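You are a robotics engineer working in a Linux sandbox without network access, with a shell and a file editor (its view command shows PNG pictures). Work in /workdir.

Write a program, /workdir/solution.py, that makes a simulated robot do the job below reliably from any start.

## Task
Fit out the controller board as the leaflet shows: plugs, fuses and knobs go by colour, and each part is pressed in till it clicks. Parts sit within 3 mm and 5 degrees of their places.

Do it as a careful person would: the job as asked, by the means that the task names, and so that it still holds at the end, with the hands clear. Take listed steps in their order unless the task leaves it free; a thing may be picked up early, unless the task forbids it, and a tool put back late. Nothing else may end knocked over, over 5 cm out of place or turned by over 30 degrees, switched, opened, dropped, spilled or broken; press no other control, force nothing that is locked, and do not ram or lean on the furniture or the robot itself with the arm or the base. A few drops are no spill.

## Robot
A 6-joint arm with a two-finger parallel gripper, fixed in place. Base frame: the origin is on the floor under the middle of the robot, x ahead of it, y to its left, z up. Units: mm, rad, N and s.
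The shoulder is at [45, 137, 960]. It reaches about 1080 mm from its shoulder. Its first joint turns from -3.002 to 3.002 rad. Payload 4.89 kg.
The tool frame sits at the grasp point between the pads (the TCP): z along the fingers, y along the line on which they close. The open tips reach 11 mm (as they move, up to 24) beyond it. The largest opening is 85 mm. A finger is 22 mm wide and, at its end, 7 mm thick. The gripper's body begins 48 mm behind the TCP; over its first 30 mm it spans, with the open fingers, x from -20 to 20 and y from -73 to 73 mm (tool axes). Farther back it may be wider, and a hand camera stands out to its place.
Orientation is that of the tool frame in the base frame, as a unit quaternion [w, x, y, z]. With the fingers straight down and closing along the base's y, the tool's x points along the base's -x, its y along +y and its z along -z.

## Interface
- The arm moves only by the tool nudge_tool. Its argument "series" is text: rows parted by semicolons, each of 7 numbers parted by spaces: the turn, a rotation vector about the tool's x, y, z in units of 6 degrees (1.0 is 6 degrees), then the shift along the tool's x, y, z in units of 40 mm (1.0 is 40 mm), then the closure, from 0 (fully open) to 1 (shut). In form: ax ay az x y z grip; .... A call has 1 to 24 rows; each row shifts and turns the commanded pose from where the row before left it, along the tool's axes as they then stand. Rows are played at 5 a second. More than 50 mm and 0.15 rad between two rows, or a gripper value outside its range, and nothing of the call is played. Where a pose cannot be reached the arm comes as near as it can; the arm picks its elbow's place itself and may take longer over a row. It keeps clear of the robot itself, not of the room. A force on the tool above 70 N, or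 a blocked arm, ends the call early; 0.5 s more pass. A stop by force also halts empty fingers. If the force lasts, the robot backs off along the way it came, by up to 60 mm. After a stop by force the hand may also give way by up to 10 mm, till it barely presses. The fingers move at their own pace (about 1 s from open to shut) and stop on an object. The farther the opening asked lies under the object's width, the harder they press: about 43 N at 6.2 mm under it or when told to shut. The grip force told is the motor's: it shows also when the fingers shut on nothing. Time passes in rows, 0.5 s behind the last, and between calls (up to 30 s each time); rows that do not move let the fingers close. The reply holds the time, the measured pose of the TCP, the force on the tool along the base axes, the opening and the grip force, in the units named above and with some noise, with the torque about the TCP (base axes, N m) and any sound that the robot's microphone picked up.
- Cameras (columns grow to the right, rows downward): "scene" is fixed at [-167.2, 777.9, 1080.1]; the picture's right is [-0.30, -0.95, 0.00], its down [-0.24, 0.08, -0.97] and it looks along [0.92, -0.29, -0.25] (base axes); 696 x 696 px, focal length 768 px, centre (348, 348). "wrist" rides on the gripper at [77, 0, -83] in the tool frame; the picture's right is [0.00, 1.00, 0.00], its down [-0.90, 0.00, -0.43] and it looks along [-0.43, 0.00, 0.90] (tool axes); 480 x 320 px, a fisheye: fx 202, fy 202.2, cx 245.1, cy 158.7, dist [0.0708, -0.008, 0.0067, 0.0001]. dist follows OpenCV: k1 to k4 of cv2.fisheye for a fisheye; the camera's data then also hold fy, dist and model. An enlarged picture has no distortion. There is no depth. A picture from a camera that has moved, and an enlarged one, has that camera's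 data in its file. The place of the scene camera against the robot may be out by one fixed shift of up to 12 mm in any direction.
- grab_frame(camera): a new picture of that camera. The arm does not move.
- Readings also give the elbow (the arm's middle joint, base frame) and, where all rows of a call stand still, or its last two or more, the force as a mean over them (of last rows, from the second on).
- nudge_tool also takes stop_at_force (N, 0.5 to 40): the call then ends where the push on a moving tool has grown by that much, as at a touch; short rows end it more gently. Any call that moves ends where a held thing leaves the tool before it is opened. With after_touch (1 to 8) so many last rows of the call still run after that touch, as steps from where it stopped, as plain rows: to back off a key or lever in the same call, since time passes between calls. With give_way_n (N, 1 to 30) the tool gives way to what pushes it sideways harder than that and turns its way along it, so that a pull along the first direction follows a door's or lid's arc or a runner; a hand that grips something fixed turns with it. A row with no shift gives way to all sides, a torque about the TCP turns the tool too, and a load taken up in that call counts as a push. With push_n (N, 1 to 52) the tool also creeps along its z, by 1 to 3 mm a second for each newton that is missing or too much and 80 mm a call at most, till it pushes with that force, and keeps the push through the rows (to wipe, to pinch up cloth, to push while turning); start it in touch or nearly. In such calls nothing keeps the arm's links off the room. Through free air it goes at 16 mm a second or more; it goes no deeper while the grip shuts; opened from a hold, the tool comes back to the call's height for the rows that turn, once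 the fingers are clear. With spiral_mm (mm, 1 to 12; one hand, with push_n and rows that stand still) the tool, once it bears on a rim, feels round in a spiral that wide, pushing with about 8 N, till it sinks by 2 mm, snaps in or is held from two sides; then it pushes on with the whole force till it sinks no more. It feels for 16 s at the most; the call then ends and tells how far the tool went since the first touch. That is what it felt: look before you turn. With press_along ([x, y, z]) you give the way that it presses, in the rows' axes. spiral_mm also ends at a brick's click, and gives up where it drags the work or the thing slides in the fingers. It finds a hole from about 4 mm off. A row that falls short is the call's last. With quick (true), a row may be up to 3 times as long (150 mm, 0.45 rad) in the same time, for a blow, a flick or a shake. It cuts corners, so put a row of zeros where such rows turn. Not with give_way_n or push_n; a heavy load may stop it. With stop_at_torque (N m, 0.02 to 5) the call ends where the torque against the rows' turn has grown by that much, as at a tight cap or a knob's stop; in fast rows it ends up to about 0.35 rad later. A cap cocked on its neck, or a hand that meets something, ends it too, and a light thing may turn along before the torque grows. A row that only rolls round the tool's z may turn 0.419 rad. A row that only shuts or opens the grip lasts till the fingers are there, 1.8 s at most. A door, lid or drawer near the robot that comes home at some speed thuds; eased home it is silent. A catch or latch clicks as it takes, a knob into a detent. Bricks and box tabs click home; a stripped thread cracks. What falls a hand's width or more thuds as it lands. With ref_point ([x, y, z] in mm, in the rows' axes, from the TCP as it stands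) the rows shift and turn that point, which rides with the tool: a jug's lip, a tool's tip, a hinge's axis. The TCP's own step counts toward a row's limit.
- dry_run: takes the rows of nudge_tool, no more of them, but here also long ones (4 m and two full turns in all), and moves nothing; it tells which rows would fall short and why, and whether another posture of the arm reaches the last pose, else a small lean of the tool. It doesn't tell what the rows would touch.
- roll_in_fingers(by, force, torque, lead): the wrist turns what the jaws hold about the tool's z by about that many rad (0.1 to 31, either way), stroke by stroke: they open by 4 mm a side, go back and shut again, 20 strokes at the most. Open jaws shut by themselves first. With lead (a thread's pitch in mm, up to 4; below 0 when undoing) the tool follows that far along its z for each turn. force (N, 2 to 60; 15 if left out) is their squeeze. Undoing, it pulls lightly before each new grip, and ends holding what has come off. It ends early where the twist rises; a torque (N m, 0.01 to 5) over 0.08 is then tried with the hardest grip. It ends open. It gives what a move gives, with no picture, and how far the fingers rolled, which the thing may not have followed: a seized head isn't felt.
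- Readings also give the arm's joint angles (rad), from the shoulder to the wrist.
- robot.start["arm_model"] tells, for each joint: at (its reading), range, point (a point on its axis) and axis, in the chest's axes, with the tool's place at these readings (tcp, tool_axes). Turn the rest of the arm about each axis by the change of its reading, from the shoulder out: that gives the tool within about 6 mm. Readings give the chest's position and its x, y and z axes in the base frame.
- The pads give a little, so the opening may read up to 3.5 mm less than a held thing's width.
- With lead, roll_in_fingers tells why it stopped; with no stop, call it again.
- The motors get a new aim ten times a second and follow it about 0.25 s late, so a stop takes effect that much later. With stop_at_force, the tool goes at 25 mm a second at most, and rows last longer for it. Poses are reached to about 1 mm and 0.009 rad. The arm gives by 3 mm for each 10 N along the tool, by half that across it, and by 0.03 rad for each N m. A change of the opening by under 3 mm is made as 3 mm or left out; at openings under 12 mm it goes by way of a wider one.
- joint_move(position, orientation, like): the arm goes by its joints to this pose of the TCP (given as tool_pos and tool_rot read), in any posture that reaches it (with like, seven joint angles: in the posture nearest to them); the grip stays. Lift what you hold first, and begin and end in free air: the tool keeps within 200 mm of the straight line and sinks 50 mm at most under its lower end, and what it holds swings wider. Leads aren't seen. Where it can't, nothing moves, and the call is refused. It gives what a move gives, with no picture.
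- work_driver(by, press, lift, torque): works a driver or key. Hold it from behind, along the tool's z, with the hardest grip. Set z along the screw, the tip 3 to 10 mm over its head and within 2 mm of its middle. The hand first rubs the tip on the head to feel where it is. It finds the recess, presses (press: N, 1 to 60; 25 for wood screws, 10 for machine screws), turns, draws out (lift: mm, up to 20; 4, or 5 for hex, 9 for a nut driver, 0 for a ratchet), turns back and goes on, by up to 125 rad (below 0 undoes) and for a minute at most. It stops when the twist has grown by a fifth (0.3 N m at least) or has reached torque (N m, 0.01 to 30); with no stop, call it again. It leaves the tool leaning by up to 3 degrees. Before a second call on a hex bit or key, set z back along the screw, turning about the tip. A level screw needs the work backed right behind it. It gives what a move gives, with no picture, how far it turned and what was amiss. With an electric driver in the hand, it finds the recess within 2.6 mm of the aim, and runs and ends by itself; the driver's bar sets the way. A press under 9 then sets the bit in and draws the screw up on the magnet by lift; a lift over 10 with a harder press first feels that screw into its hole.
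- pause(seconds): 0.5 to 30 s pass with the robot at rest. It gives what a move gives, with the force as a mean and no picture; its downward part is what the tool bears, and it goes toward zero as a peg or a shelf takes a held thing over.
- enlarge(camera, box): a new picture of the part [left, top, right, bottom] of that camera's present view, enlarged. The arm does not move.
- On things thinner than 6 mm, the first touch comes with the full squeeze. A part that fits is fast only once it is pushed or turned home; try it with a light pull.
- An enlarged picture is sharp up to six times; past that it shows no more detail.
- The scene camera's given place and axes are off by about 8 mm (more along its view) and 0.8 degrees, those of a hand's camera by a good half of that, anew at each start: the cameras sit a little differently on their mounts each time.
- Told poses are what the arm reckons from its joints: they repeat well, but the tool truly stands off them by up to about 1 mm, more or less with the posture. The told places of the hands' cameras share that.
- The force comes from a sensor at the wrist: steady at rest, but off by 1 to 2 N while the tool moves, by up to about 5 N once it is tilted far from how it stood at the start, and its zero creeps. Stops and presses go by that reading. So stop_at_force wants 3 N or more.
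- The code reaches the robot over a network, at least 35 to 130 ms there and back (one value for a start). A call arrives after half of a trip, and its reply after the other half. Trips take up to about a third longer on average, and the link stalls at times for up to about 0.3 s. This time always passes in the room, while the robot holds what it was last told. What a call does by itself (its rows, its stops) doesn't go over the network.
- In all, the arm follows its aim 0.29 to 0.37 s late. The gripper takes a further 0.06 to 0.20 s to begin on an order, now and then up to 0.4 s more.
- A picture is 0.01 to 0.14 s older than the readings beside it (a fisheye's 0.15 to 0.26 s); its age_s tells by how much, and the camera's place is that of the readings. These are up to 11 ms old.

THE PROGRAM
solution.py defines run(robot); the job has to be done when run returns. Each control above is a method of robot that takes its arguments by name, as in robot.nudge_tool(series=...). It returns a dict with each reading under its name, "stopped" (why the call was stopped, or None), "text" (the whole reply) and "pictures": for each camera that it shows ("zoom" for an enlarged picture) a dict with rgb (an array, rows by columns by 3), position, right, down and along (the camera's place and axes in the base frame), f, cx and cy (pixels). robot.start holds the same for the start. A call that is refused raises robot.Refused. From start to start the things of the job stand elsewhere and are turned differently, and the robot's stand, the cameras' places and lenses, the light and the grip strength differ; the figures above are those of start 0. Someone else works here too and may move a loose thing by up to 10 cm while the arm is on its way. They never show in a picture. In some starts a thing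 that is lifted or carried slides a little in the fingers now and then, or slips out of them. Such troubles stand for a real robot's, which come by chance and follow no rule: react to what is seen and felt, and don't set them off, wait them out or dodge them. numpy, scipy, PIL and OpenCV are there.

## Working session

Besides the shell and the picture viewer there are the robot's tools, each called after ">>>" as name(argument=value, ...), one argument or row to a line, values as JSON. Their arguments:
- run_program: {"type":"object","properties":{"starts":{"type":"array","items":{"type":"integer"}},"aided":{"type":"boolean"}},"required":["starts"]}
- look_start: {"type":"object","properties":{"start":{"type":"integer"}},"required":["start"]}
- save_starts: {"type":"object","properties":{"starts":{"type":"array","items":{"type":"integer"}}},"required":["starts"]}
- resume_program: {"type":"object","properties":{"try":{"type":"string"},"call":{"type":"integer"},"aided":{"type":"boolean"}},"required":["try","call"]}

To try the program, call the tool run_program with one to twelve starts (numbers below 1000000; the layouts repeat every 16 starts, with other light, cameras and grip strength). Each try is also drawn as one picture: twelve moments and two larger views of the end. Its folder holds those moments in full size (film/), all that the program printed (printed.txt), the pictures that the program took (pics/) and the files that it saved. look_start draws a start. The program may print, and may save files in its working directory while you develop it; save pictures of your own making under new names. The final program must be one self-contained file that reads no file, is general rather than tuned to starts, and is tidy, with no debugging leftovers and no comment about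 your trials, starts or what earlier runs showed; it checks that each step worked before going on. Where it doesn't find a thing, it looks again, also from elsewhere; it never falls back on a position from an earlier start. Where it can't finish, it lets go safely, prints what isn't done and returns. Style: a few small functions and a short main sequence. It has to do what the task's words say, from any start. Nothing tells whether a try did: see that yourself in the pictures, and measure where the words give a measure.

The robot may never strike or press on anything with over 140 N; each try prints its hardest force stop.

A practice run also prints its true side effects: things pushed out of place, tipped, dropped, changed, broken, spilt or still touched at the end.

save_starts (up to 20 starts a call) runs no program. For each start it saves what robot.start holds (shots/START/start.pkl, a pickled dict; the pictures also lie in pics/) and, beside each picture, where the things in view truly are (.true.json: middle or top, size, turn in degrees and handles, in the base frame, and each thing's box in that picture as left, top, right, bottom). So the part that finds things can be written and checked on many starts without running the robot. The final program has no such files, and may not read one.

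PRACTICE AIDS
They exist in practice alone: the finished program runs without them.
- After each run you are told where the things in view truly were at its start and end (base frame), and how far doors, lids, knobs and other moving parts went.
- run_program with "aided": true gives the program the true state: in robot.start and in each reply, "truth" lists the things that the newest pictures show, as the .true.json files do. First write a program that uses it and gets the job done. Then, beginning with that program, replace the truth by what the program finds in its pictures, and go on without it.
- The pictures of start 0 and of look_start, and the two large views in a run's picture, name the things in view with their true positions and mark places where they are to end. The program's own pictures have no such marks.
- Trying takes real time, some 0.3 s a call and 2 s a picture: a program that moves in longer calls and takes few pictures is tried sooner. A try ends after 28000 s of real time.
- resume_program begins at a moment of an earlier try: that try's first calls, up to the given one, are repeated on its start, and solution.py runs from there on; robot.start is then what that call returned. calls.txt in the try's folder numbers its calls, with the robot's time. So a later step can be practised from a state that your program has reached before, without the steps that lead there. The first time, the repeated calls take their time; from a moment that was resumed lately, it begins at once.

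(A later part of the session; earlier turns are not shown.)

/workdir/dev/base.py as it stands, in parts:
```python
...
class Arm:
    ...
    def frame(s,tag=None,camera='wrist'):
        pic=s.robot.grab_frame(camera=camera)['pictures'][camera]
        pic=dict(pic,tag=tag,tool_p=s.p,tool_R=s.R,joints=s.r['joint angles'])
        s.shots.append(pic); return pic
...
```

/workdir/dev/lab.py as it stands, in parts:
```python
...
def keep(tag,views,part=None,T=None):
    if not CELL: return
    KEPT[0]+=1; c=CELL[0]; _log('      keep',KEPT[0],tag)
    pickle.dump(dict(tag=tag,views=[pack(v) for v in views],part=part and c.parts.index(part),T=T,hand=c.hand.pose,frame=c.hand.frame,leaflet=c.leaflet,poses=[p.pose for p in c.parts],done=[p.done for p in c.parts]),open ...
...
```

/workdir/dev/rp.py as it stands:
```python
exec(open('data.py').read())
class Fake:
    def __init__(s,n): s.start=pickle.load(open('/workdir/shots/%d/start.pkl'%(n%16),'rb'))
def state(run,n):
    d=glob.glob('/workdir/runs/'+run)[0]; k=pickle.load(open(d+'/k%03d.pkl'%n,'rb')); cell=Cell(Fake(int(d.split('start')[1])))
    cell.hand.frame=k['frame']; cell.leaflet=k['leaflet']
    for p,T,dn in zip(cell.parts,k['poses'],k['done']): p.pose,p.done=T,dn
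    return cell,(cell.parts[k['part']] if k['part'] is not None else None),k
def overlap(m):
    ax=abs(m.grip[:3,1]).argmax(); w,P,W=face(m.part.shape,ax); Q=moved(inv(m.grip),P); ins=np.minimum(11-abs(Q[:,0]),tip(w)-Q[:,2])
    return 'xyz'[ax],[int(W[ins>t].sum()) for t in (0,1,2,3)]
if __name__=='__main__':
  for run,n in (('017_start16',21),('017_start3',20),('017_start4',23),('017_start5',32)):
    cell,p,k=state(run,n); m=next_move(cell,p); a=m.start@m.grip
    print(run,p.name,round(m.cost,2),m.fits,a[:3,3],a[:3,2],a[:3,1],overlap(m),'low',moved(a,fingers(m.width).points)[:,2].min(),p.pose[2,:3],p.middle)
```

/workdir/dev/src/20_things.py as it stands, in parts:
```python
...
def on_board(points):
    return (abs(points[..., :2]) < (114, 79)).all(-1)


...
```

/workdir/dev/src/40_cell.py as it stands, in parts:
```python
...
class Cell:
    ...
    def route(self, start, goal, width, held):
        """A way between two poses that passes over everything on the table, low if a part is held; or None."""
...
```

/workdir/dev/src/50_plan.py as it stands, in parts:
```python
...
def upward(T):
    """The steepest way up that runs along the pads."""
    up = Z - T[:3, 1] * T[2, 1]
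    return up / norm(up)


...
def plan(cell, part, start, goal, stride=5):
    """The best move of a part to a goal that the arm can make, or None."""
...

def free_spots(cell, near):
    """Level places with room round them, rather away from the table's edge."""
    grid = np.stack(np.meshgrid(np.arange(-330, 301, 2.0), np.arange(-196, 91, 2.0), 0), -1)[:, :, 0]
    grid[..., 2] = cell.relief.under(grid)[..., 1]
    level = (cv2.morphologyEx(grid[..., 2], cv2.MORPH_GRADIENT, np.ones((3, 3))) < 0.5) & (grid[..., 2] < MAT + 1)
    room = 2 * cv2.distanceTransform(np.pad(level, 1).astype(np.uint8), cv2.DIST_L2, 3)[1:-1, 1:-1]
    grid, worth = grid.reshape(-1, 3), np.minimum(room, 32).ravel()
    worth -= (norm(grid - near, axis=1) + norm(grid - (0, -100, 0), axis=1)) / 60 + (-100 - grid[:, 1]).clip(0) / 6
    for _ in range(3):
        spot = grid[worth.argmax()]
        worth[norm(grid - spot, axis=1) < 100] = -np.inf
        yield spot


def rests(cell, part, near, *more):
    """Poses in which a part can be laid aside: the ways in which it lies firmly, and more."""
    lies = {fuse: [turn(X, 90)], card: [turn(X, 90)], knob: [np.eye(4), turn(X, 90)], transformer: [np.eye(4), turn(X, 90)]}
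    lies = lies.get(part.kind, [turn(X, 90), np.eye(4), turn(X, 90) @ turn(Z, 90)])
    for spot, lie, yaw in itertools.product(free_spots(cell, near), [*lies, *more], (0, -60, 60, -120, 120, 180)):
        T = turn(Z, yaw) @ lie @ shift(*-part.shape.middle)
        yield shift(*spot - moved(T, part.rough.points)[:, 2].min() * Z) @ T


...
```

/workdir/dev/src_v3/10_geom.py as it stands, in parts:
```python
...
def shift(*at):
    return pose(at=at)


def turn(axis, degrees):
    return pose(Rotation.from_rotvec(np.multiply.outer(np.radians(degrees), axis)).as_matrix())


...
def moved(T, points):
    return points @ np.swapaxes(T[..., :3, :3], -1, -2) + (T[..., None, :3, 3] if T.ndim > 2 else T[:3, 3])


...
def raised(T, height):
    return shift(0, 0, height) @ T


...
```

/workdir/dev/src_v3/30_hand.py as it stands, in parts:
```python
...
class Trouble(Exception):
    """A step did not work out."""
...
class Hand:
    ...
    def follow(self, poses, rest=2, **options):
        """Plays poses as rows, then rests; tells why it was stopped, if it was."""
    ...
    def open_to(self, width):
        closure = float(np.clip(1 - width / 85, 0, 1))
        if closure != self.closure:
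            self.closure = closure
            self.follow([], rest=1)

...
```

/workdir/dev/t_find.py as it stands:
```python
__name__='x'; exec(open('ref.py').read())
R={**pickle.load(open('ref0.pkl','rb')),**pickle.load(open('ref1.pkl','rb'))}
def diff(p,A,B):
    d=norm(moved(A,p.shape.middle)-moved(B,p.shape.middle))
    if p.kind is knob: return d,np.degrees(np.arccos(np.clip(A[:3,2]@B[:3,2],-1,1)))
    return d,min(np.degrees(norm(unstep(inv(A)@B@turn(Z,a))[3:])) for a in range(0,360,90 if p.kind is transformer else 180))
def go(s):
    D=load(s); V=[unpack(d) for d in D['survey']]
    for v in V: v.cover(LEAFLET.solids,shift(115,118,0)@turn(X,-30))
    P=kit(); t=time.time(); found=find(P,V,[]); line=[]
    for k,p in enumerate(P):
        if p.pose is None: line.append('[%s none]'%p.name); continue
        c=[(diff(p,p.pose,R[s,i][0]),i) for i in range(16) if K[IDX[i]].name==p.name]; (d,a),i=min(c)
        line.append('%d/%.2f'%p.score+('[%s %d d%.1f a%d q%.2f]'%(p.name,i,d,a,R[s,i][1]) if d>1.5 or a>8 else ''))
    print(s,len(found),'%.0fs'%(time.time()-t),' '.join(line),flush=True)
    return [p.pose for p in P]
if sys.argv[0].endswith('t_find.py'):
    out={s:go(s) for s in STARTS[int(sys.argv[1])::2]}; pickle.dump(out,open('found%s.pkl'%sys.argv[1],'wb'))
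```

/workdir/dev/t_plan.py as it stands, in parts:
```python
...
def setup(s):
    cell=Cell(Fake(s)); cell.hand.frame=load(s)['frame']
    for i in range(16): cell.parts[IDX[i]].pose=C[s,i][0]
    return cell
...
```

View /tmp/m.png

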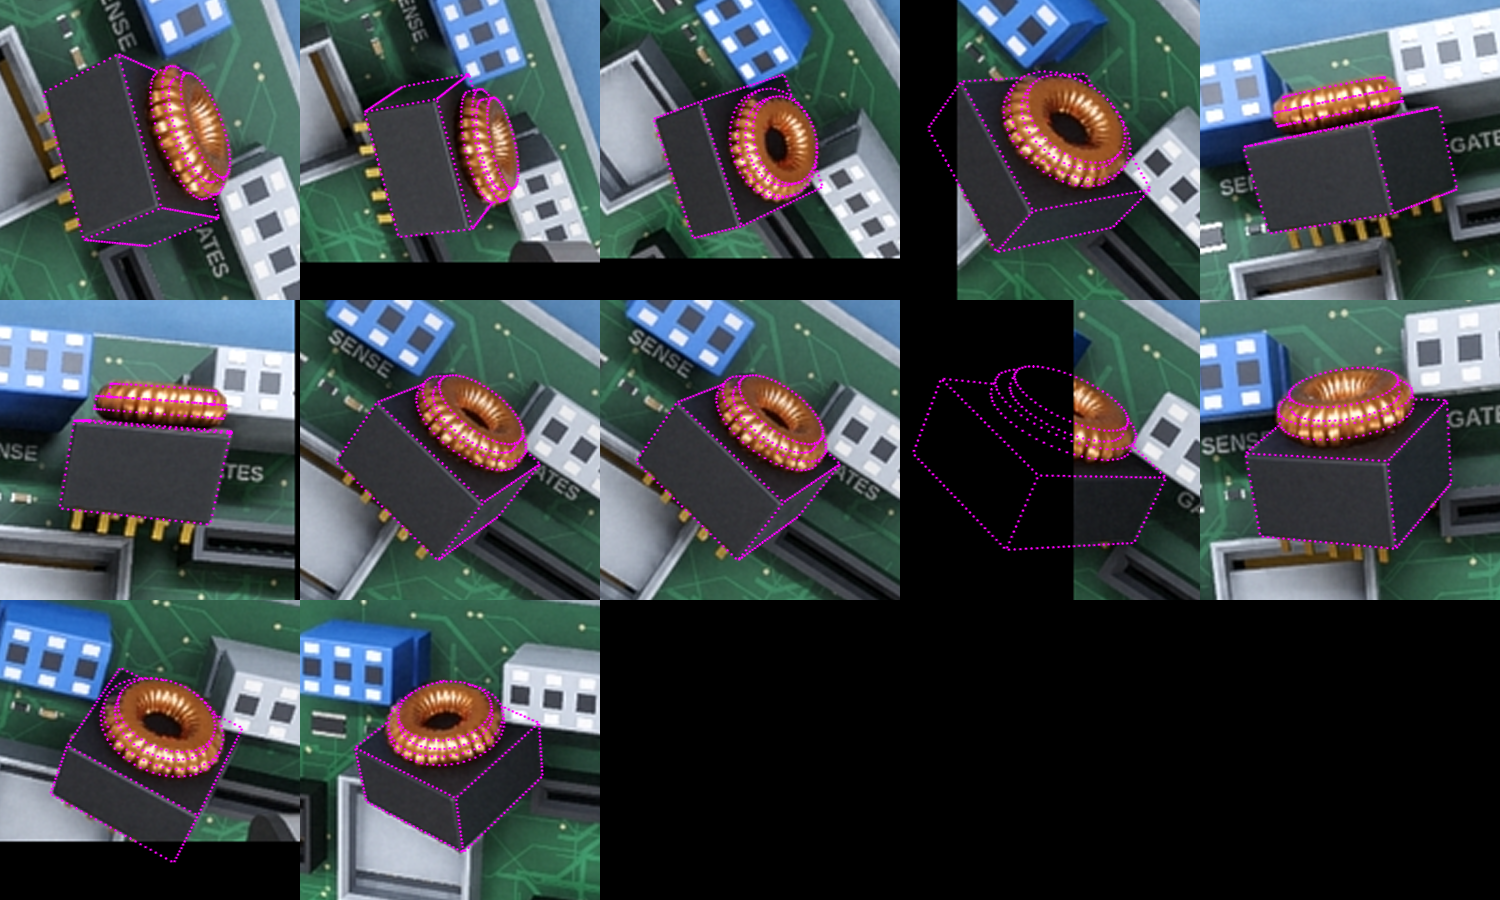

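```bash
cd /workdir/dev; export OMP_NUM_THREADS=1 OPENBLAS_NUM_THREADS=1; cat > /tmp/c.py <<'EOF'
exec(open('t_plan.py').read())
for s in (6,9,2):
    cell=setup(s)
    for p in cell.parts[:11]: p.pose=p.seat
    p=cell.parts[11]; cell.map(p)
    print(s,cell.hand.frame[:3,3],np.degrees(np.arctan2(cell.hand.frame[1,0],cell.hand.frame[0,0])),moved(inv(cell.hand.frame),cell.hand.shoulder),list(free_spots(cell,p.middle)))
    for v in (-150,-132,-120):
      for u in (-100,0,100):
        out=[]
        for yaw in (0,-60,60,-120,120,180):
            T=turn(Z,yaw)@turn(X,90)@shift(*-p.shape.middle); T=shift(u,v,-moved(T,p.rough.points)[:,2].min())@T
            m=plan(cell,p,T,p.seat); out.append(m and round(float(m.cost),2))
        print('  ',u,v,out)
EOF
python3 /tmp/c.py
```

```text
6 [580.07 552.38 750.27] -45.04343959255428 [  23.45 -758.28  209.73] [array([148., -66.,   6.]), array([ -72., -136.,    0.]), array([-172., -136.,    0.])]
   -100 -150 [None, 1.96, 1.96, 1.95, 2.11, 2.2]
   0 -150 [2.5, 1.97, 1.95, 2.12, 2.11, 2.2]
   100 -150 [2.03, 1.99, 1.94, 2.12, 1.95, 2.41]
   -100 -132 [None, 1.96, 1.96, 2.42, None, 2.41]
   0 -132 [None, 1.97, 1.95, 2.42, 2.41, 2.41]
   100 -132 [2.03, 1.99, 2.22, 2.42, 2.41, None]
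   -100 -120 [None, 1.98, 1.97, None, None, 2.64]
   0 -120 [None, 1.99, 1.96, None, None, 2.64]
   100 -120 [2.03, 2.0, 2.23, None, None, None]
9 [649.47 551.33 749.66] -44.97662822734063 [ -27.22 -806.58  210.24] [array([148., -66.,   6.]), array([-110., -136.,    0.]), array([ -10., -136.,    0.])]
   -100 -150 [None, 1.97, 1.95, 1.95, 2.11, 2.2]
   0 -150 [2.04, 1.98, 1.94, 2.12, 2.11, 2.2]
   100 -150 [2.03, 1.99, 1.94, 2.12, 2.41, 2.41]
   -100 -132 [None, 1.97, 1.95, 2.42, None, 2.41]
   0 -132 [2.04, 1.98, 1.95, 2.42, 2.41, 2.41]
   100 -132 [2.03, 1.99, 2.45, 2.42, 2.41, None]
   -100 -120 [None, 1.99, 1.97, None, None, 2.64]
   0 -120 [2.04, 2.0, 1.96, None, None, 2.64]
   100 -120 [2.04, 2.01, 2.45, None, None, None]
2 [579.72 410.71 750.86] -44.9432050289894 [ -77.79 -657.71  209.14] [array([148., -14.,   6.]), array([ -52., -136.,    0.]), array([-152., -136.,    0.])]
   -100 -150 [None, 1.6, 1.62, 1.73, 1.85, 2.2]
   0 -150 [None, 1.6, 1.63, 1.72, 1.75, 2.2]
   100 -150 [None, 1.59, 1.64, 1.81, 1.68, 2.41]
   -100 -132 [None, 1.6, 1.62, 1.73, 2.16, 2.41]
   0 -132 [None, 1.6, 1.63, 1.72, 1.75, 2.41]
   100 -132 [2.1, 1.59, 1.64, 1.81, 1.76, None]
   -100 -120 [None, 1.61, 1.63, None, None, 2.64]
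   0 -120 [None, 1.61, 1.64, None, None, 2.64]
   100 -120 [1.78, 1.61, 1.65, None, None, None]
```

```bash
cd /workdir/dev; python3 - <<'EOF'
def sub(f,a,b):
    s=open('src/'+f).read(); assert s.count(a)==1,(f,a,s.count(a)); open('src/'+f,'w').write(s.replace(a,b))
sub('50_plan.py','def free_spots(cell, near):','def free_spots(cell, near, radius):')
sub('50_plan.py','np.minimum(room, 32)','np.minimum(room, radius)')
sub('50_plan.py','free_spots(cell, near), [','free_spots(cell, near, norm(part.shape.size) / 2 + 10), [')
EOF
cat > xdrop.py <<'EOF'
exec(open('/workdir/dev/lab.py').read())
DROPPED=[]; _R=np.random.default_rng(int(os.getcwd().split('start')[-1]))
def meddle(cell):
    move=cell.move; part=move.part; hand=cell.hand
    if not move.fits or part in DROPPED or part.mishaps: return
    DROPPED.append(part)
    way=cell.route(hand.pose, raised(move.goal,HOVER)@move.grip, hand.width, move.held)
    if way is None: return
    over=[i for i,T in enumerate(way) if on_board((T@inv(move.grip))[:3,3])]
    hand.follow(way[:_R.choice(over)+1],rest=0)
    hand.open_to(move.width+8); hand.go(shift(*25*upward(hand.pose))@hand.pose,rest=0); hand.open_to(0)
    raise Trouble('TEST DROP')
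EOF
echo "exec(open('/workdir/dev/xdrop.py').read())" > ../solution.py
```

```text
(no output)
```

>>> run_program(
  starts=[208,209,210,211,212,213],
)

```text
start 208: the program ran to its end; ended at 2949 s after 1427 calls; force stops 0; side effects: none; picture: runs/020_start208/film.png
truly, at the start (base frame, mm): green terminal plug middle [547.0, 813.0, 758.0], turned 94.0 degrees; orange terminal plug middle [562.0, 752.0, 763.0], turned -30.0 degrees; blue terminal plug middle [641.0, 721.0, 758.0], turned -62.0 degrees; grey terminal plug middle [625.0, 665.0, 768.0], turned -45.0 degrees; white relay middle [457.0, 608.0, 764.0], turned 94.0 degrees; white relay middle [505.0, 645.0, 764.0], turned 175.0 degrees; white relay middle [692.0, 678.0, 758.0], turned -96.0 degrees; red fuse middle [479.0, 566.0, 753.0], turned -141.0 degrees; blue fuse middle [505.0, 559.0, 759.0], turned 27.0 degrees; yellow fuse middle [360.0, 672.0, 753.0], turned 120.0 degrees; plug-in transformer middle [642.0, 392.0, 765.0], turned 66.0 degrees; purple driver card middle [817.0, 404.0, 763.0], turned 48.0 degrees; purple driver card middle [886.0, 277.0, 763.0], turned 94.0 degrees; red knob middle [846.0, 247.0, 764.0], turned -31.0 degrees; white knob middle [757.0, 355.0, 764.0], turned -45.0 degrees; blue knob middle [794.0, 242.0, 758.0], turned 23.0 degrees
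truly, at the end (base frame, mm): green terminal plug middle [669.0, 612.0, 784.0], turned 136.0 degrees; orange terminal plug middle [701.0, 579.0, 784.0], turned -45.0 degrees; blue terminal plug middle [737.0, 544.0, 784.0], turned -45.0 degrees; grey terminal plug middle [775.0, 506.0, 784.0], turned 135.0 degrees; white relay middle [657.0, 555.0, 787.0], turned 135.0 degrees; white relay middle [682.0, 529.0, 787.0], turned -45.0 degrees; white relay middle [631.0, 580.0, 787.0], turned -44.0 degrees; red fuse middle [592.0, 546.0, 783.0], turned 135.0 degrees; blue fuse middle [615.0, 523.0, 784.0], turned -45.0 degrees; yellow fuse middle [637.0, 501.0, 783.0], turned -45.0 degrees; plug-in transformer middle [710.0, 502.0, 787.0], turned 135.0 degrees; purple driver card middle [761.0, 477.0, 792.0], turned 134.0 degrees; purple driver card middle [735.0, 452.0, 792.0], turned 135.0 degrees; red knob middle [662.0, 473.0, 786.0], turned -8.0 degrees; white knob middle [688.0, 447.0, 786.0], turned -58.0 degrees; blue knob middle [713.0, 422.0, 786.0], turned -55.0 degrees
Not done: []
2948.6 272.748321008 [1, 1, 1, 1, 1, 1, 1, 1, 2, 1, 2, 1, 1, 1, 1, 1] 22

start 209: the program ran to its end; ended at 3447 s after 1630 calls; force stops 0; side effects: none; picture: runs/020_start209/film.png
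truly, at the start (base frame, mm): green terminal plug middle [534.0, 797.0, 763.0], turned 47.0 degrees; orange terminal plug middle [528.0, 762.0, 768.0], turned -45.0 degrees; blue terminal plug middle [559.0, 731.0, 768.0], turned -45.0 degrees; grey terminal plug middle [617.0, 748.0, 757.0], turned -51.0 degrees; white relay middle [457.0, 718.0, 767.0], turned -54.0 degrees; white relay middle [353.0, 680.0, 758.0], turned 126.0 degrees; white relay middle [399.0, 731.0, 764.0], turned -68.0 degrees; red fuse middle [435.0, 600.0, 753.0], turned -165.0 degrees; blue fuse middle [485.0, 607.0, 759.0], turned 42.0 degrees; yellow fuse middle [408.0, 657.0, 759.0], turned -153.0 degrees; plug-in transformer middle [940.0, 374.0, 767.0], turned 11.0 degrees; purple driver card middle [747.0, 438.0, 763.0], turned 97.0 degrees; purple driver card middle [757.0, 275.0, 759.0], turned 93.0 degrees; red knob middle [838.0, 310.0, 764.0], turned -69.0 degrees; white knob middle [706.0, 376.0, 764.0], turned -169.0 degrees; blue knob middle [781.0, 352.0, 764.0], turned -55.0 degrees
truly, at the end (base frame, mm): green terminal plug middle [633.0, 647.0, 784.0], turned -45.0 degrees; orange terminal plug middle [666.0, 615.0, 784.0], turned 135.0 degrees; blue terminal plug middle [701.0, 579.0, 784.0], turned 135.0 degrees; grey terminal plug middle [739.0, 541.0, 784.0], turned 135.0 degrees; white relay middle [621.0, 590.0, 787.0], turned 134.0 degrees; white relay middle [596.0, 615.0, 787.0], turned 135.0 degrees; white relay middle [647.0, 564.0, 787.0], turned 135.0 degrees; red fuse middle [556.0, 581.0, 783.0], turned -45.0 degrees; blue fuse middle [578.0, 559.0, 783.0], turned 135.0 degrees; yellow fuse middle [601.0, 536.0, 783.0], turned -45.0 degrees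; plug-in transformer middle [674.0, 537.0, 787.0], turned -45.0 degrees; purple driver card middle [700.0, 487.0, 792.0], turned -45.0 degrees; purple driver card middle [725.0, 513.0, 792.0], turned 135.0 degrees; red knob middle [627.0, 508.0, 786.0], turned -80.0 degrees; white knob middle [652.0, 482.0, 786.0], turned 173.0 degrees; blue knob middle [678.0, 457.0, 786.0], turned -63.0 degrees
Not done: []
3447.0 324.808729016 [1, 1, 6, 1, 1, 1, 1, 1, 4, 1, 4, 3, 1, 1, 1, 1] 20

start 210: the program ran to its end; ended at 3110 s after 1450 calls; force stops 0; side effects: none; picture: runs/020_start210/film.png
truly, at the start (base frame, mm): green terminal plug middle [477.0, 768.0, 757.0], turned -78.0 degrees; orange terminal plug middle [494.0, 643.0, 762.0], turned 83.0 degrees; blue terminal plug middle [536.0, 672.0, 757.0], turned -71.0 degrees; grey terminal plug middle [519.0, 559.0, 768.0], turned -45.0 degrees; white relay middle [469.0, 568.0, 764.0], turned -122.0 degrees; white relay middle [333.0, 489.0, 758.0], turned 66.0 degrees; white relay middle [366.0, 675.0, 758.0], turned 0.0 degrees; red fuse middle [380.0, 522.0, 767.0], turned -45.0 degrees; blue fuse middle [412.0, 530.0, 759.0], turned 20.0 degrees; yellow fuse middle [313.0, 570.0, 759.0], turned 123.0 degrees; plug-in transformer middle [711.0, 309.0, 772.0], turned -49.0 degrees; purple driver card middle [680.0, 173.0, 763.0], turned 30.0 degrees; purple driver card middle [607.0, 230.0, 760.0], turned -138.0 degrees; red knob middle [751.0, 212.0, 764.0], turned -72.0 degrees; white knob middle [658.0, 255.0, 764.0], turned -45.0 degrees; blue knob middle [632.0, 188.0, 760.0], turned -34.0 degrees
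truly, at the end (base frame, mm): green terminal plug middle [562.0, 506.0, 784.0], turned 136.0 degrees; orange terminal plug middle [595.0, 473.0, 784.0], turned 135.0 degrees; blue terminal plug middle [630.0, 438.0, 784.0], turned -45.0 degrees; grey terminal plug middle [668.0, 400.0, 784.0], turned -45.0 degrees; white relay middle [576.0, 423.0, 787.0], turned -45.0 degrees; white relay middle [550.0, 448.0, 787.0], turned -45.0 degrees; white relay middle [525.0, 474.0, 787.0], turned 135.0 degrees; red fuse middle [485.0, 440.0, 783.0], turned 135.0 degrees; blue fuse middle [508.0, 417.0, 783.0], turned 136.0 degrees; yellow fuse middle [531.0, 394.0, 783.0], turned -45.0 degrees; plug-in transformer middle [603.0, 395.0, 787.0], turned -45.0 degrees; purple driver card middle [655.0, 371.0, 792.0], turned 135.0 degrees; purple driver card middle [629.0, 346.0, 792.0], turned 135.0 degrees; red knob middle [556.0, 366.0, 786.0], turned 84.0 degrees; white knob middle [581.0, 341.0, 786.0], turned -88.0 degrees; blue knob middle [607.0, 315.0, 786.0], turned 150.0 degrees
Not done: []
3109.7 270.065092727 [8, 2, 1, 1, 1, 1, 1, 1, 1, 1, 2, 1, 3, 1, 1, 1] 17

start 211: the program ran to its end; ended at 2866 s after 1375 calls; force stops 0; side effects: none; picture: runs/020_start211/film.png
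truly, at the start (base frame, mm): green terminal plug middle [567.0, 652.0, 768.0], turned -45.0 degrees; orange terminal plug middle [598.0, 621.0, 768.0], turned -45.0 degrees; blue terminal plug middle [643.0, 625.0, 763.0], turned -128.0 degrees; grey terminal plug middle [660.0, 559.0, 768.0], turned -45.0 degrees; white relay middle [550.0, 443.0, 764.0], turned 172.0 degrees; white relay middle [529.0, 666.0, 764.0], turned -126.0 degrees; white relay middle [499.0, 501.0, 764.0], turned 37.0 degrees; red fuse middle [572.0, 536.0, 762.0], turned -27.0 degrees; blue fuse middle [557.0, 506.0, 759.0], turned -79.0 degrees; yellow fuse middle [508.0, 584.0, 759.0], turned -119.0 degrees; plug-in transformer middle [842.0, 272.0, 770.0], turned -32.0 degrees; purple driver card middle [906.0, 214.0, 764.0], turned -166.0 degrees; purple driver card middle [764.0, 243.0, 763.0], turned 89.0 degrees; red knob middle [869.0, 146.0, 764.0], turned 79.0 degrees; white knob middle [782.0, 192.0, 758.0], turned -90.0 degrees; blue knob middle [834.0, 182.0, 764.0], turned 9.0 degrees
truly, at the end (base frame, mm): green terminal plug middle [704.0, 506.0, 784.0], turned 136.0 degrees; orange terminal plug middle [737.0, 473.0, 784.0], turned 135.0 degrees; blue terminal plug middle [772.0, 438.0, 784.0], turned 135.0 degrees; grey terminal plug middle [810.0, 399.0, 784.0], turned 135.0 degrees; white relay middle [666.0, 474.0, 787.0], turned -45.0 degrees; white relay middle [692.0, 448.0, 787.0], turned -45.0 degrees; white relay middle [717.0, 423.0, 787.0], turned -45.0 degrees; red fuse middle [627.0, 440.0, 783.0], turned -46.0 degrees; blue fuse middle [650.0, 417.0, 783.0], turned 134.0 degrees; yellow fuse middle [672.0, 394.0, 783.0], turned 135.0 degrees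; plug-in transformer middle [745.0, 395.0, 787.0], turned -45.0 degrees; purple driver card middle [770.0, 346.0, 792.0], turned 135.0 degrees; purple driver card middle [796.0, 371.0, 792.0], turned 135.0 degrees; red knob middle [697.0, 366.0, 786.0], turned 104.0 degrees; white knob middle [723.0, 341.0, 786.0], turned -156.0 degrees; blue knob middle [748.0, 315.0, 786.0], turned 28.0 degrees
Not done: []
2866.1 286.102832752 [1, 1, 13, 4, 1, 1, 1, 1, 1, 1, 1, 2, 2, 1, 1, 1] 18

start 212: the program ran to its end; ended at 2780 s after 1344 calls; force stops 0; side effects: none; picture: runs/020_start212/film.png
truly, at the start (base frame, mm): green terminal plug middle [489.0, 742.0, 757.0], turned 1.0 degrees; orange terminal plug middle [450.0, 678.0, 763.0], turned -126.0 degrees; blue terminal plug middle [453.0, 625.0, 768.0], turned -45.0 degrees; grey terminal plug middle [528.0, 676.0, 757.0], turned -150.0 degrees; white relay middle [333.0, 628.0, 767.0], turned -21.0 degrees; white relay middle [281.0, 584.0, 764.0], turned 130.0 degrees; white relay middle [398.0, 649.0, 764.0], turned -160.0 degrees; red fuse middle [365.0, 561.0, 759.0], turned 147.0 degrees; blue fuse middle [384.0, 518.0, 767.0], turned -45.0 degrees; yellow fuse middle [306.0, 596.0, 767.0], turned -45.0 degrees; plug-in transformer middle [651.0, 342.0, 770.0], turned -19.0 degrees; purple driver card middle [802.0, 277.0, 763.0], turned 136.0 degrees; purple driver card middle [447.0, 369.0, 757.0], turned 174.0 degrees; red knob middle [650.0, 202.0, 764.0], turned 39.0 degrees; white knob middle [609.0, 275.0, 764.0], turned 38.0 degrees; blue knob middle [660.0, 273.0, 764.0], turned 100.0 degrees
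truly, at the end (base frame, mm): green terminal plug middle [527.0, 541.0, 784.0], turned -46.0 degrees; orange terminal plug middle [560.0, 508.0, 784.0], turned 135.0 degrees; blue terminal plug middle [595.0, 473.0, 784.0], turned 135.0 degrees; grey terminal plug middle [633.0, 435.0, 784.0], turned -45.0 degrees; white relay middle [515.0, 484.0, 787.0], turned 134.0 degrees; white relay middle [490.0, 509.0, 787.0], turned -45.0 degrees; white relay middle [541.0, 458.0, 787.0], turned 135.0 degrees; red fuse middle [450.0, 475.0, 783.0], turned -45.0 degrees; blue fuse middle [473.0, 452.0, 783.0], turned -45.0 degrees; yellow fuse middle [495.0, 430.0, 783.0], turned -45.0 degrees; plug-in transformer middle [568.0, 431.0, 787.0], turned -45.0 degrees; purple driver card middle [593.0, 381.0, 792.0], turned 135.0 degrees; purple driver card middle [619.0, 406.0, 792.0], turned 135.0 degrees; red knob middle [521.0, 402.0, 786.0], turned -27.0 degrees; white knob middle [546.0, 376.0, 786.0], turned -19.0 degrees; blue knob middle [572.0, 351.0, 786.0], turned 100.0 degrees
Not done: []
2780.2 281.256166981 [1, 1, 1, 2, 1, 1, 1, 1, 1, 1, 2, 1, 1, 1, 1, 1] 18

start 213: the program ran to its end; ended at 2468 s after 1223 calls; force stops 0; side effects: none; picture: runs/020_start213/film.png
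truly, at the start (base frame, mm): green terminal plug middle [489.0, 793.0, 757.0], turned 162.0 degrees; orange terminal plug middle [607.0, 767.0, 757.0], turned -67.0 degrees; blue terminal plug middle [559.0, 660.0, 768.0], turned -45.0 degrees; grey terminal plug middle [608.0, 677.0, 761.0], turned 147.0 degrees; white relay middle [488.0, 649.0, 767.0], turned 18.0 degrees; white relay middle [569.0, 400.0, 761.0], turned 87.0 degrees; white relay middle [478.0, 691.0, 766.0], turned 152.0 degrees; red fuse middle [441.0, 615.0, 759.0], turned 102.0 degrees; blue fuse middle [467.0, 568.0, 759.0], turned 56.0 degrees; yellow fuse middle [350.0, 640.0, 757.0], turned -153.0 degrees; plug-in transformer middle [801.0, 181.0, 767.0], turned -45.0 degrees; purple driver card middle [885.0, 245.0, 761.0], turned 4.0 degrees; purple driver card middle [816.0, 431.0, 765.0], turned -128.0 degrees; red knob middle [838.0, 269.0, 764.0], turned 163.0 degrees; white knob middle [776.0, 292.0, 764.0], turned 66.0 degrees; blue knob middle [750.0, 221.0, 760.0], turned -30.0 degrees
truly, at the end (base frame, mm): green terminal plug middle [633.0, 576.0, 784.0], turned 135.0 degrees; orange terminal plug middle [666.0, 544.0, 784.0], turned 135.0 degrees; blue terminal plug middle [701.0, 508.0, 784.0], turned -46.0 degrees; grey terminal plug middle [739.0, 470.0, 785.0], turned 134.0 degrees; white relay middle [596.0, 545.0, 787.0], turned 135.0 degrees; white relay middle [621.0, 519.0, 787.0], turned 135.0 degrees; white relay middle [647.0, 494.0, 787.0], turned -45.0 degrees; red fuse middle [556.0, 511.0, 783.0], turned -45.0 degrees; blue fuse middle [579.0, 488.0, 783.0], turned 135.0 degrees; yellow fuse middle [601.0, 466.0, 783.0], turned 135.0 degrees;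 plug-in transformer middle [674.0, 466.0, 787.0], turned -45.0 degrees; purple driver card middle [699.0, 416.0, 792.0], turned -45.0 degrees; purple driver card middle [725.0, 442.0, 792.0], turned 135.0 degrees; red knob middle [627.0, 437.0, 786.0], turned 167.0 degrees; white knob middle [652.0, 412.0, 786.0], turned 44.0 degrees; blue knob middle [677.0, 386.0, 786.0], turned 132.0 degrees
Not done: []
2468.4 237.851752528 [1, 1, 2, 1, 1, 1, 1, 1, 1, 1, 1, 1, 1, 1, 1, 1] 17
```

```bash
cd /workdir/runs; for s in 208 209 210 211 212 213; do echo == $s; grep -E "TROUBLE|shove| felt " 020_start$s/log.txt | grep -v "TEST DROP" | cut -c8-100 | sed 's/shove.*/shove/; s/felt \[.* \(.*\)\]/felt \1/' | uniq -c | tr '\n' ';' | sed 's/  */ /g'; echo; done; cat > /tmp/story.sh <<'EOF'
#!/bin/bash
# story.sh RUN "part name" [max]
awk -v p="$2" '$0 ~ "inspect "p {c=1} c && /inspect/ && $0 !~ p && $0 !~ /keep/ {exit} c' /workdir/runs/$1/log.txt | grep -vE "^ *[0-9.]+ +\. |still|inspect0| board|keep.*(board|before)" | sed 's/np.float64//g; s/  */ /g' | awk '/keep/{printf "k%s ",$3; next} {print}' | cut -c1-150 | head -${3:-60}
EOF
chmod +x /tmp/story.sh; /tmp/story.sh 020_start211 "blue plug" 70
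```

```text
== 208
 1 TROUBLE purple card the part has moved; 1 shove;
== 209
 5 shove; 1 felt 3.27; 1 TROUBLE purple card something is in the fingers' way; 3 shove; 1 TROUBLE red fuse stopped in row 12: the held thing left the tool; the commanded pose is now t; 2 shove; 1 TROUBLE blue fuse stopped in row 24: the held thing left the tool; the commanded pose is now ;
== 210
 10 shove; 1 TROUBLE yellow fuse the part does not go in; 1 felt ; 1 felt 0.75;
== 211
 6 TROUBLE blue plug there is no way there; 3 shove; 1 TROUBLE blue fuse stopped in row 6: the held thing left the tool; the commanded pose is now t; 1 TROUBLE yellow fuse the grip missed; 1 shove;
== 212
 1 shove; 1 felt 4.31; 1 shove;
== 213
 1 TROUBLE blue plug there is no way there;
 493.3 inspect blue plug [-207. 96. 13.] 1258 0.74 [ 0.08 0.15 0.17 0.02 -0. -0.01]
k24  493.3 move blue plug (0.38, True, 24, array([16., 55., 24.]), [50, 40], 0.6)
 505.1 before 0.83 [ 0.12 -0.1 0.19]
 510.5 gripped 24.1 [-0.29 0.13 0.9 0. -0. -0. ]
 518.7 TROUBLE blue plug TEST DROP
k26  546.3 found blue plug [-173. 217. 7.] 945
 574.5 inspect blue plug [-173. 217. 7.] 1231 0.85 [ 0.1 -0.66 -0.08 -0.04 0. 0. ]
k28  574.5 move blue plug None
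 579.0 TROUBLE blue plug there is no way there
 600.3 inspect blue plug [-173. 217. 7.] 1303 0.83 [-0.08 -0.02 -0.06 -0. -0.01 3.14]
k30  600.3 move blue plug None
 604.8 TROUBLE blue plug there is no way there
 622.6 inspect blue plug [-173. 217. 7.] 1205 0.78 [ 0.06 -0.03 0.05 -0.02 -0. -0. ]
k32  622.6 move blue plug None
 628.0 TROUBLE blue plug there is no way there
 641.4 inspect blue plug [-173. 217. 7.] 970 0.86 [-0.01 0.08 -0.04 -0. 0. 0. ]
k34  641.4 move blue plug None
 646.1 TROUBLE blue plug there is no way there
 660.2 inspect blue plug [-173. 217. 7.] 1017 0.8 [ 0.08 -0.36 0.04 0.01 -0.01 0.01]
k36  660.2 move blue plug None
 664.4 TROUBLE blue plug there is no way there
 682.2 inspect blue plug [-173. 217. 7.] 957 0.68 [-0.38 0.2 -0.15 -0.01 0.01 -0.01]
k38  682.2 move blue plug None
 686.1 TROUBLE blue plug there is no way there
 705.8 inspect blue plug [-173. 216. 7.] 1025 0.84 [ 0.4 -0.24 0.16 -0.01 -0. 0.01]
k40  705.8 move blue plug (0.49, False, 22, array([190., -47., 14.]), [16, 15], -0.3)
 711.6 before 0.93 [-0.12 -0.17 -0.08]
 717.3 gripped 22.1 [ 0.62 -0.02 0.18 0. 0.01 0. ]
 746.9 inspect blue plug [190. -58. 13.] 1148 0.76 [-0.87 -0.01 -0.45 0.01 0. 0.01]
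k43  746.9 move blue plug (0.52, True, 24, array([16., 55., 24.]), [36, 55], 0.8)
 756.9 before 0.79 [ 0.05 -0.21 0.01]
 762.6 gripped 23.5 [0.78 0.56 0.12 0.01 0.01 0. ]
 771.5 in hand [0.66] [ 0.7 -0.81 0.21 0.03 -0.03 -0.1 ]
k45  775.5 touch [-0.65 0.03 5.98]
 779.0 pressed [-0.3 -0.46 -1.32] 1
```

```bash
/tmp/story.sh 020_start210 "green plug" 50; echo; /tmp/story.sh 020_start209 "blue plug" 40;  echo; /tmp/story.sh 020_start213 "blue plug" 20
```

```text
 153.2 inspect green plug [-325. 180. 8.] 913 0.71 [-0.4 0.33 -0.43 -0. -0.04 -3.09]
k2  153.2 move green plug (0.76, True, 16, array([-80., 55., 24.]), [55, 35], -0.6)
 169.5 before 0.77 [-0.23 0.03 0.05]
 175.3 gripped 15.8 [-0.42 -0.3 0.7 0. -0. 0. ]
 185.8 TROUBLE green plug TEST DROP
k4  215.6 found green plug [-73. 91. 17.] 462
 236.3 inspect green plug [-73. 91. 17.] 770 0.67 [ 0.56 0.18 0.22 -0.01 -0.01 0.03]
k6  236.3 move green plug None
 248.3 shove [-46.87 88.84 44.36] [-34.77 9.32 0. ]
 275.9 inspect green plug [-89. 95. 17.] 883 0.76 [ 8.31 -10.23 -0.36 0.01 0. 0.01]
k8  275.9 move green plug None
 287.1 shove [-49.66 89.86 30.36] [-34.77 9.32 0. ]
 316.1 inspect green plug [-111. 101. 17.] 837 0.77 [17.08 -3.53 0.32 -0.01 -0.01 2.94]
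k10  316.1 move green plug None
 325.4 shove [-76.37 86.14 43.38] [-34.77 9.32 0. ]
 353.2 inspect green plug [-135. 97. 17.] 878 0.8 [14.56 -3.23 -0.01 -0. -0.02 -2.97]
k12  353.2 move green plug None
 360.5 shove [-112.21 65.72 46.36] [-12. 20.78 0. ]
 384.1 inspect green plug [-130. 96. 17.] 842 0.69 [10.76 -1.26 0.17 0. -0. 0.01]
k14  384.1 move green plug None
 392.6 shove [-119.27 61.04 44.36] [ 0. 24. 0.]
 418.9 inspect green plug [-124. 95. 17.] 820 0.7 [ 4.71 2.69 -0.43 0. 0. 0. ]
k16  418.9 move green plug None
 429.9 shove [-106.47 71.22 46.36] [-16.97 16.97 0. ]
 449.8 inspect green plug [-124. 89. 17.] 836 0.75 [0.17 0. 0.29 0. 0.02 3.14]
k18  449.8 move green plug None
 462.6 shove [-108.31 72.75 46.36] [-16.97 16.97 0. ]
 488.8 inspect green plug [-141. 107. 17.] 842 0.81 [ -0.63 -10.22 2.98 -0.27 0.46 -0.18]
k20  488.8 move green plug (0.27, False, 14, array([151., -29., 15.]), [38, 30], 0.5)
 495.6 before 0.9 [ 0.28 -0.02 -0.35]
 501.3 gripped 13.9 [-0.2 -0.2 1.07 0. 0.01 0. ]
 530.9 inspect green plug [142. -24. 14.] 852 0.71 [ 0.47 0.07 0.71 0.01 -0.02 0.01]
k23  530.9 move green plug (0.4, True, 14, array([-80., 55., 24.]), [26, 65], 0.9)
 539.0 before 0.81 [0.02 0.14 0.06]
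 544.6 gripped 13.9 [ 0.12 0.46 0.49 -0. -0. 0.01]
 550.9 in hand [0.78] [-0.31 -0.31 -0.23 -0.05 0.1 0.01]
k25  554.6 touch [ 0.06 -0.19 6.31]
 557.5 pressed [ 0.56 0.02 -0.39] 1

 495.7 inspect blue plug [-192. 62. 18.] 815 0.76 [-0.47 0.52 0.02 0.03 0.01 -0. ]
k26  495.7 move blue plug (0.05, True, 24, array([16., 55., 24.]), [0, 0], -0.0)
 507.9 before 0.79 [-0.16 -0.13 -0.04]
 513.4 gripped 24.1 [-0.23 -0.25 0.21 0. 0. 0.01]
 520.2 TROUBLE blue plug TEST DROP
k28  548.9 found blue plug [23. 90. 13.] 419
 565.4 inspect blue plug [23. 90. 13.] 1001 0.75 [-0.31 14.8 14.87 -0.01 2.2 -2.21]
k30  565.4 move blue plug None
 573.0 shove [53.45 93.6 30.36] [-36. 0. 0.]
 599.8 inspect blue plug [-12. 93. 17.] 1036 0.69 [-5.21 0.87 0.02 0. -0. -0.31]
k32  599.8 move blue plug None
 608.3 shove [-35.63 89.6 30.36] [11.59 3.11 0. ]
 631.7 inspect blue plug [ 5. 95. 17.] 1109 0.7 [ 3.17 -1.92 0.47 0. -0. 3.06]
k34  631.7 move blue plug None
 641.0 shove [-26.11 93.38 30.36] [24. 0. 0.]
 670.4 inspect blue plug [26. 93. 16.] 1140 0.82 [ 2.81 -0.52 -0.58 -0.02 0. -3.01]
k36  670.4 move blue plug None
 678.2 shove [-4.23 92.66 30.36] [36. 0. 0.]
 704.6 inspect blue plug [59. 93. 17.] 1079 0.78 [ 2.71 -0.02 0.28 -0.02 0. 3.13]
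k38  704.6 move blue plug (4.21, False, 24, array([ 117., -137., 8.]), [30, 60], 0.9)
 714.1 shove [85.67 90.41 30.36] [-34.77 9.32 0. ]
 743.4 inspect blue plug [ 23. 102. 17.] 1099 0.83 [-4.3 -2.92 -0.02 -0. 0. 0.14]
k40  743.4 move blue plug (1.24, False, 24, array([ 13., -137., 8.]), [30, 60], 0.9)
 754.3 before 0.79 [-0.2 -0.17 0.07]
 759.7 gripped 23.8 [-0.23 -0.57 0.38 -0.01 0. 0. ]
 787.6 inspect blue plug [ 4. -132. 10.] 1140 0.78 [ 0.09 3.01 -0.23 -0.01 -0. -0. ]
k43  787.6 move blue plug (1.18, True, 24, array([16., 55., 24.]), [40, 50], -0.8)
 798.4 before 0.9 [-0.22 -0.33 0.6 ]
 803.8 gripped 24.1 [ 0.29 0. 0.16 0. 0. -0. ]
 810.5 in hand [0.9] [0.27 0.63 0.98 0.03 0.03 0. ]
k45  814.3 touch [-0.17 0.06 6.49]
 818.0 pressed [-0.1 -0.16 -0.71] 1

 462.4 inspect blue plug [-192. 63. 18.] 740 0.71 [ 0.15 -1.32 0.44 -0.05 -0.02 0. ]
k23  462.4 move blue plug (0.05, True, 24, array([16., 55., 24.]), [0, 0], -0.0)
 473.4 before 0.74 [ 0.36 -0.52 -0.35]
 479.0 gripped 24.0 [-0.28 -0.14 1.06 -0. 0.01 0. ]
 485.7 TROUBLE blue plug TEST DROP
k25  512.8 found blue plug [-58. 54. 34.] 692
 528.1 inspect blue plug [-58. 54. 34.] 871 0.71 [-0.27 -0.07 0.1 -0.01 -0.01 -0.01]
k27  528.1 move blue plug (0.78, True, 14, array([16., 55., 24.]), [45, 45], 0.7)
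 542.3 before 0.38 [-0.12 -0.33 0.3 ]
 547.9 gripped 13.9 [ 0.36 -0.15 0.56 -0. 0. 0. ]
 553.5 in hand [0.96] [ 0.32 0.22 0.47 -0.02 0.02 0.12]
k29  557.0 touch [0.1 0.51 7.13]
 560.3 pressed [1.66 0.37 0.23] 0
 562.4 in hand [0.66, 0.91] [-0.68 -0.16 2.64 0.06 -0.01 -0.23]
k31  566.4 touch [0.28 0.16 8.64]
 569.7 pressed [3.18 0.09 1.54] 0
 571.8 in hand [0.48, 0.78] [-2.86 0.1 6.81 -0.06 0.17 0.01]
k33  571.8 TROUBLE blue plug there is no way there
 600.9 inspect blue plug [257. -68. 19.] 884 0.64 [0.99 0.1 8.52 0. 0.02 0. ]
k35  600.9 move blue plug (0.27, True, 14, array([16., 55., 24.]), [31, 60], 0.9)
```

```bash
cd /workdir/runs; cat 020_start*/log.txt | grep -E "pressed" | awk '{print $NF}' | sort | uniq -c; for s in 208 209 210 211 212 213; do grep -E " move |pressed.* 0$" 020_start$s/log.txt | grep -B1 "pressed" | grep move | cut -c8-90; done; /tmp/story.sh 020_start210 "yellow fuse" 70 | tail -48; cat 020_start*/log.txt | grep -E "^ *[0-9.]+ before" | awk '{print $3}' | sort -n | head -12 | tr '\n' ' '; echo;  cat 020_start*/log.txt | grep -E "^ *[0-9.]+ board" | awk '{print $3}' | sort -n | head -12 | tr '\n' ' '
```

```text
      8 0
     80 1
move green plug (0.35, True, 14, array([-80.,  55.,  24.]), [50, 40], 0.6)
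move green plug (0.35, True, 14, array([-80.,  55.,  24.]), [25, 65], 0.9)
move yellow fuse (1.71, True, 19, array([-24., -46.,  24.]), [45, 45], 0.7)
move blue plug (0.78, True, 14, array([16., 55., 24.]), [45, 45], 0.7)
2449.2 inspect yellow fuse [-302. -75. 9.] 685 0.77 [ 0.09 0.04 0.24 0.01 -0. 0. ]
k146 2449.2 move yellow fuse (1.09, False, 19, array([-128., -35., 10.]), [0, 0], 0.0)
2456.7 before 0.9 [-0.02 -0.08 0.05]
2462.2 gripped 19.1 [-0.78 0.25 -0.35 -0. 0. -0. ]
2489.6 inspect yellow fuse [-137. -40. 8.] 723 0.87 [-0.22 0.49 -0.28 0. 0. 0.01]
k148 2489.6 move yellow fuse (1.68, True, 19, array([-24., -46., 24.]), [45, 45], 0.7)
2500.7 before 0.76 [-0.12 0.22 0.13]
2506.4 gripped 19.1 [ 0.78 0.06 0.24 0. -0. 0.01]
2513.2 TROUBLE yellow fuse TEST DROP
k150 2536.0 found yellow fuse [-162. -46. 9.] 479
2553.5 inspect yellow fuse [-162. -46. 9.] 627 0.64 [-0.3 0.16 -0.23 -0.01 0.04 -3.14]
k152 2553.5 move yellow fuse (2.83, False, 19, array([ -50., -123., 4.]), [1, 0], 0.0)
2565.8 shove [-137.96 -41.68 30.36] [-36. 0. 0.]
2590.0 inspect yellow fuse [-198. -47. 9.] 725 0.79 [ 0.55 0.44 3.18 0.02 -0.19 -0.02]
k154 2590.0 move yellow fuse (0.62, False, 19, array([-128., -35., 10.]), [2, 0], -0.0)
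2597.4 before 0.92 [ 0.09 -0.18 -0.11]
2603.2 gripped 19.1 [-1.2 0.25 0.03 0. -0. 0. ]
2633.4 inspect yellow fuse [-136. -40. 9.] 699 0.83 [-0.38 0.28 0.04 -0. 0. -0.01]
k157 2633.4 move yellow fuse (1.71, True, 19, array([-24., -46., 24.]), [45, 45], 0.7)
2645.5 before 0.77 [-0.07 0.01 0.16]
2651.1 gripped 19.1 [ 0.51 0.68 0.15 -0. 0. -0. ]
2659.3 in hand [0.82] [ 0. -0.13 0.07 0.06 -0.01 -0.07]
k159 2662.2 touch [-0.01 -0.45 8.73]
2665.0 pressed [-0.37 -0.66 5.13] 0
2667.0 in hand [0.77, 0.94] [ 0.2 -0.68 -3.24 0.86 -0.02 -0.05]
k161 2669.5 in hand [0.94] [0.18 0.1 0.08 0.06 0. 0.02]
k162 2673.7 touch [-0.13 0.05 3.04]
2676.4 pressed [-1.33 0.12 1.54] 0
2678.5 in hand [0.8, 0.82] [-0.57 -0.01 0.07 0.04 0. 0.05]
k164 2682.9 touch [-0.45 0.23 3.91]
2686.1 pressed [-1.79 -2.1 -1.09] 0
2688.2 in hand [0.75, 0.89] [-0.68 7.13 -0.43 -1.94 -0.22 0.15]
k166 2698.4 in hand [0.5] [ 0.22 -0.66 0.16 0.02 -0. -0.03]
k167 2703.2 touch [ 0.07 0.52 -0.96]
2706.0 pressed [ 0.29 3.28 -3.66] 0
2708.3 TROUBLE yellow fuse the part does not go in
2733.3 inspect yellow fuse [228. -74. 14.] 714 0.75 [-2.33 -4.86 2.74 -0.01 0.1 -0. ]
k170 2733.3 move yellow fuse (1.62, True, 19, array([-24., -46., 24.]), [44, 45], 0.7)
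2740.9 before 0.86 [-0.06 0.01 0.42]
2746.7 gripped 19.1 [ 0.56 -0.19 0.22 -0. 0. 0. ]
2755.0 in hand [0.75] [-0. -0.81 0.31 0.12 0. 0.01]
k172 2758.6 touch [-0.07 -0.47 6.2 ]
2762.1 pressed [ 0.36 -0.89 -0.7 ] 1
0.3 0.38 0.38 0.51 0.51 0.54 0.55 0.56 0.56 0.58 0.58 0.61 
0.57 0.61 0.67 0.68 0.68 0.69 0.7 0.72 0.72 0.73 0.73 0.74 
```

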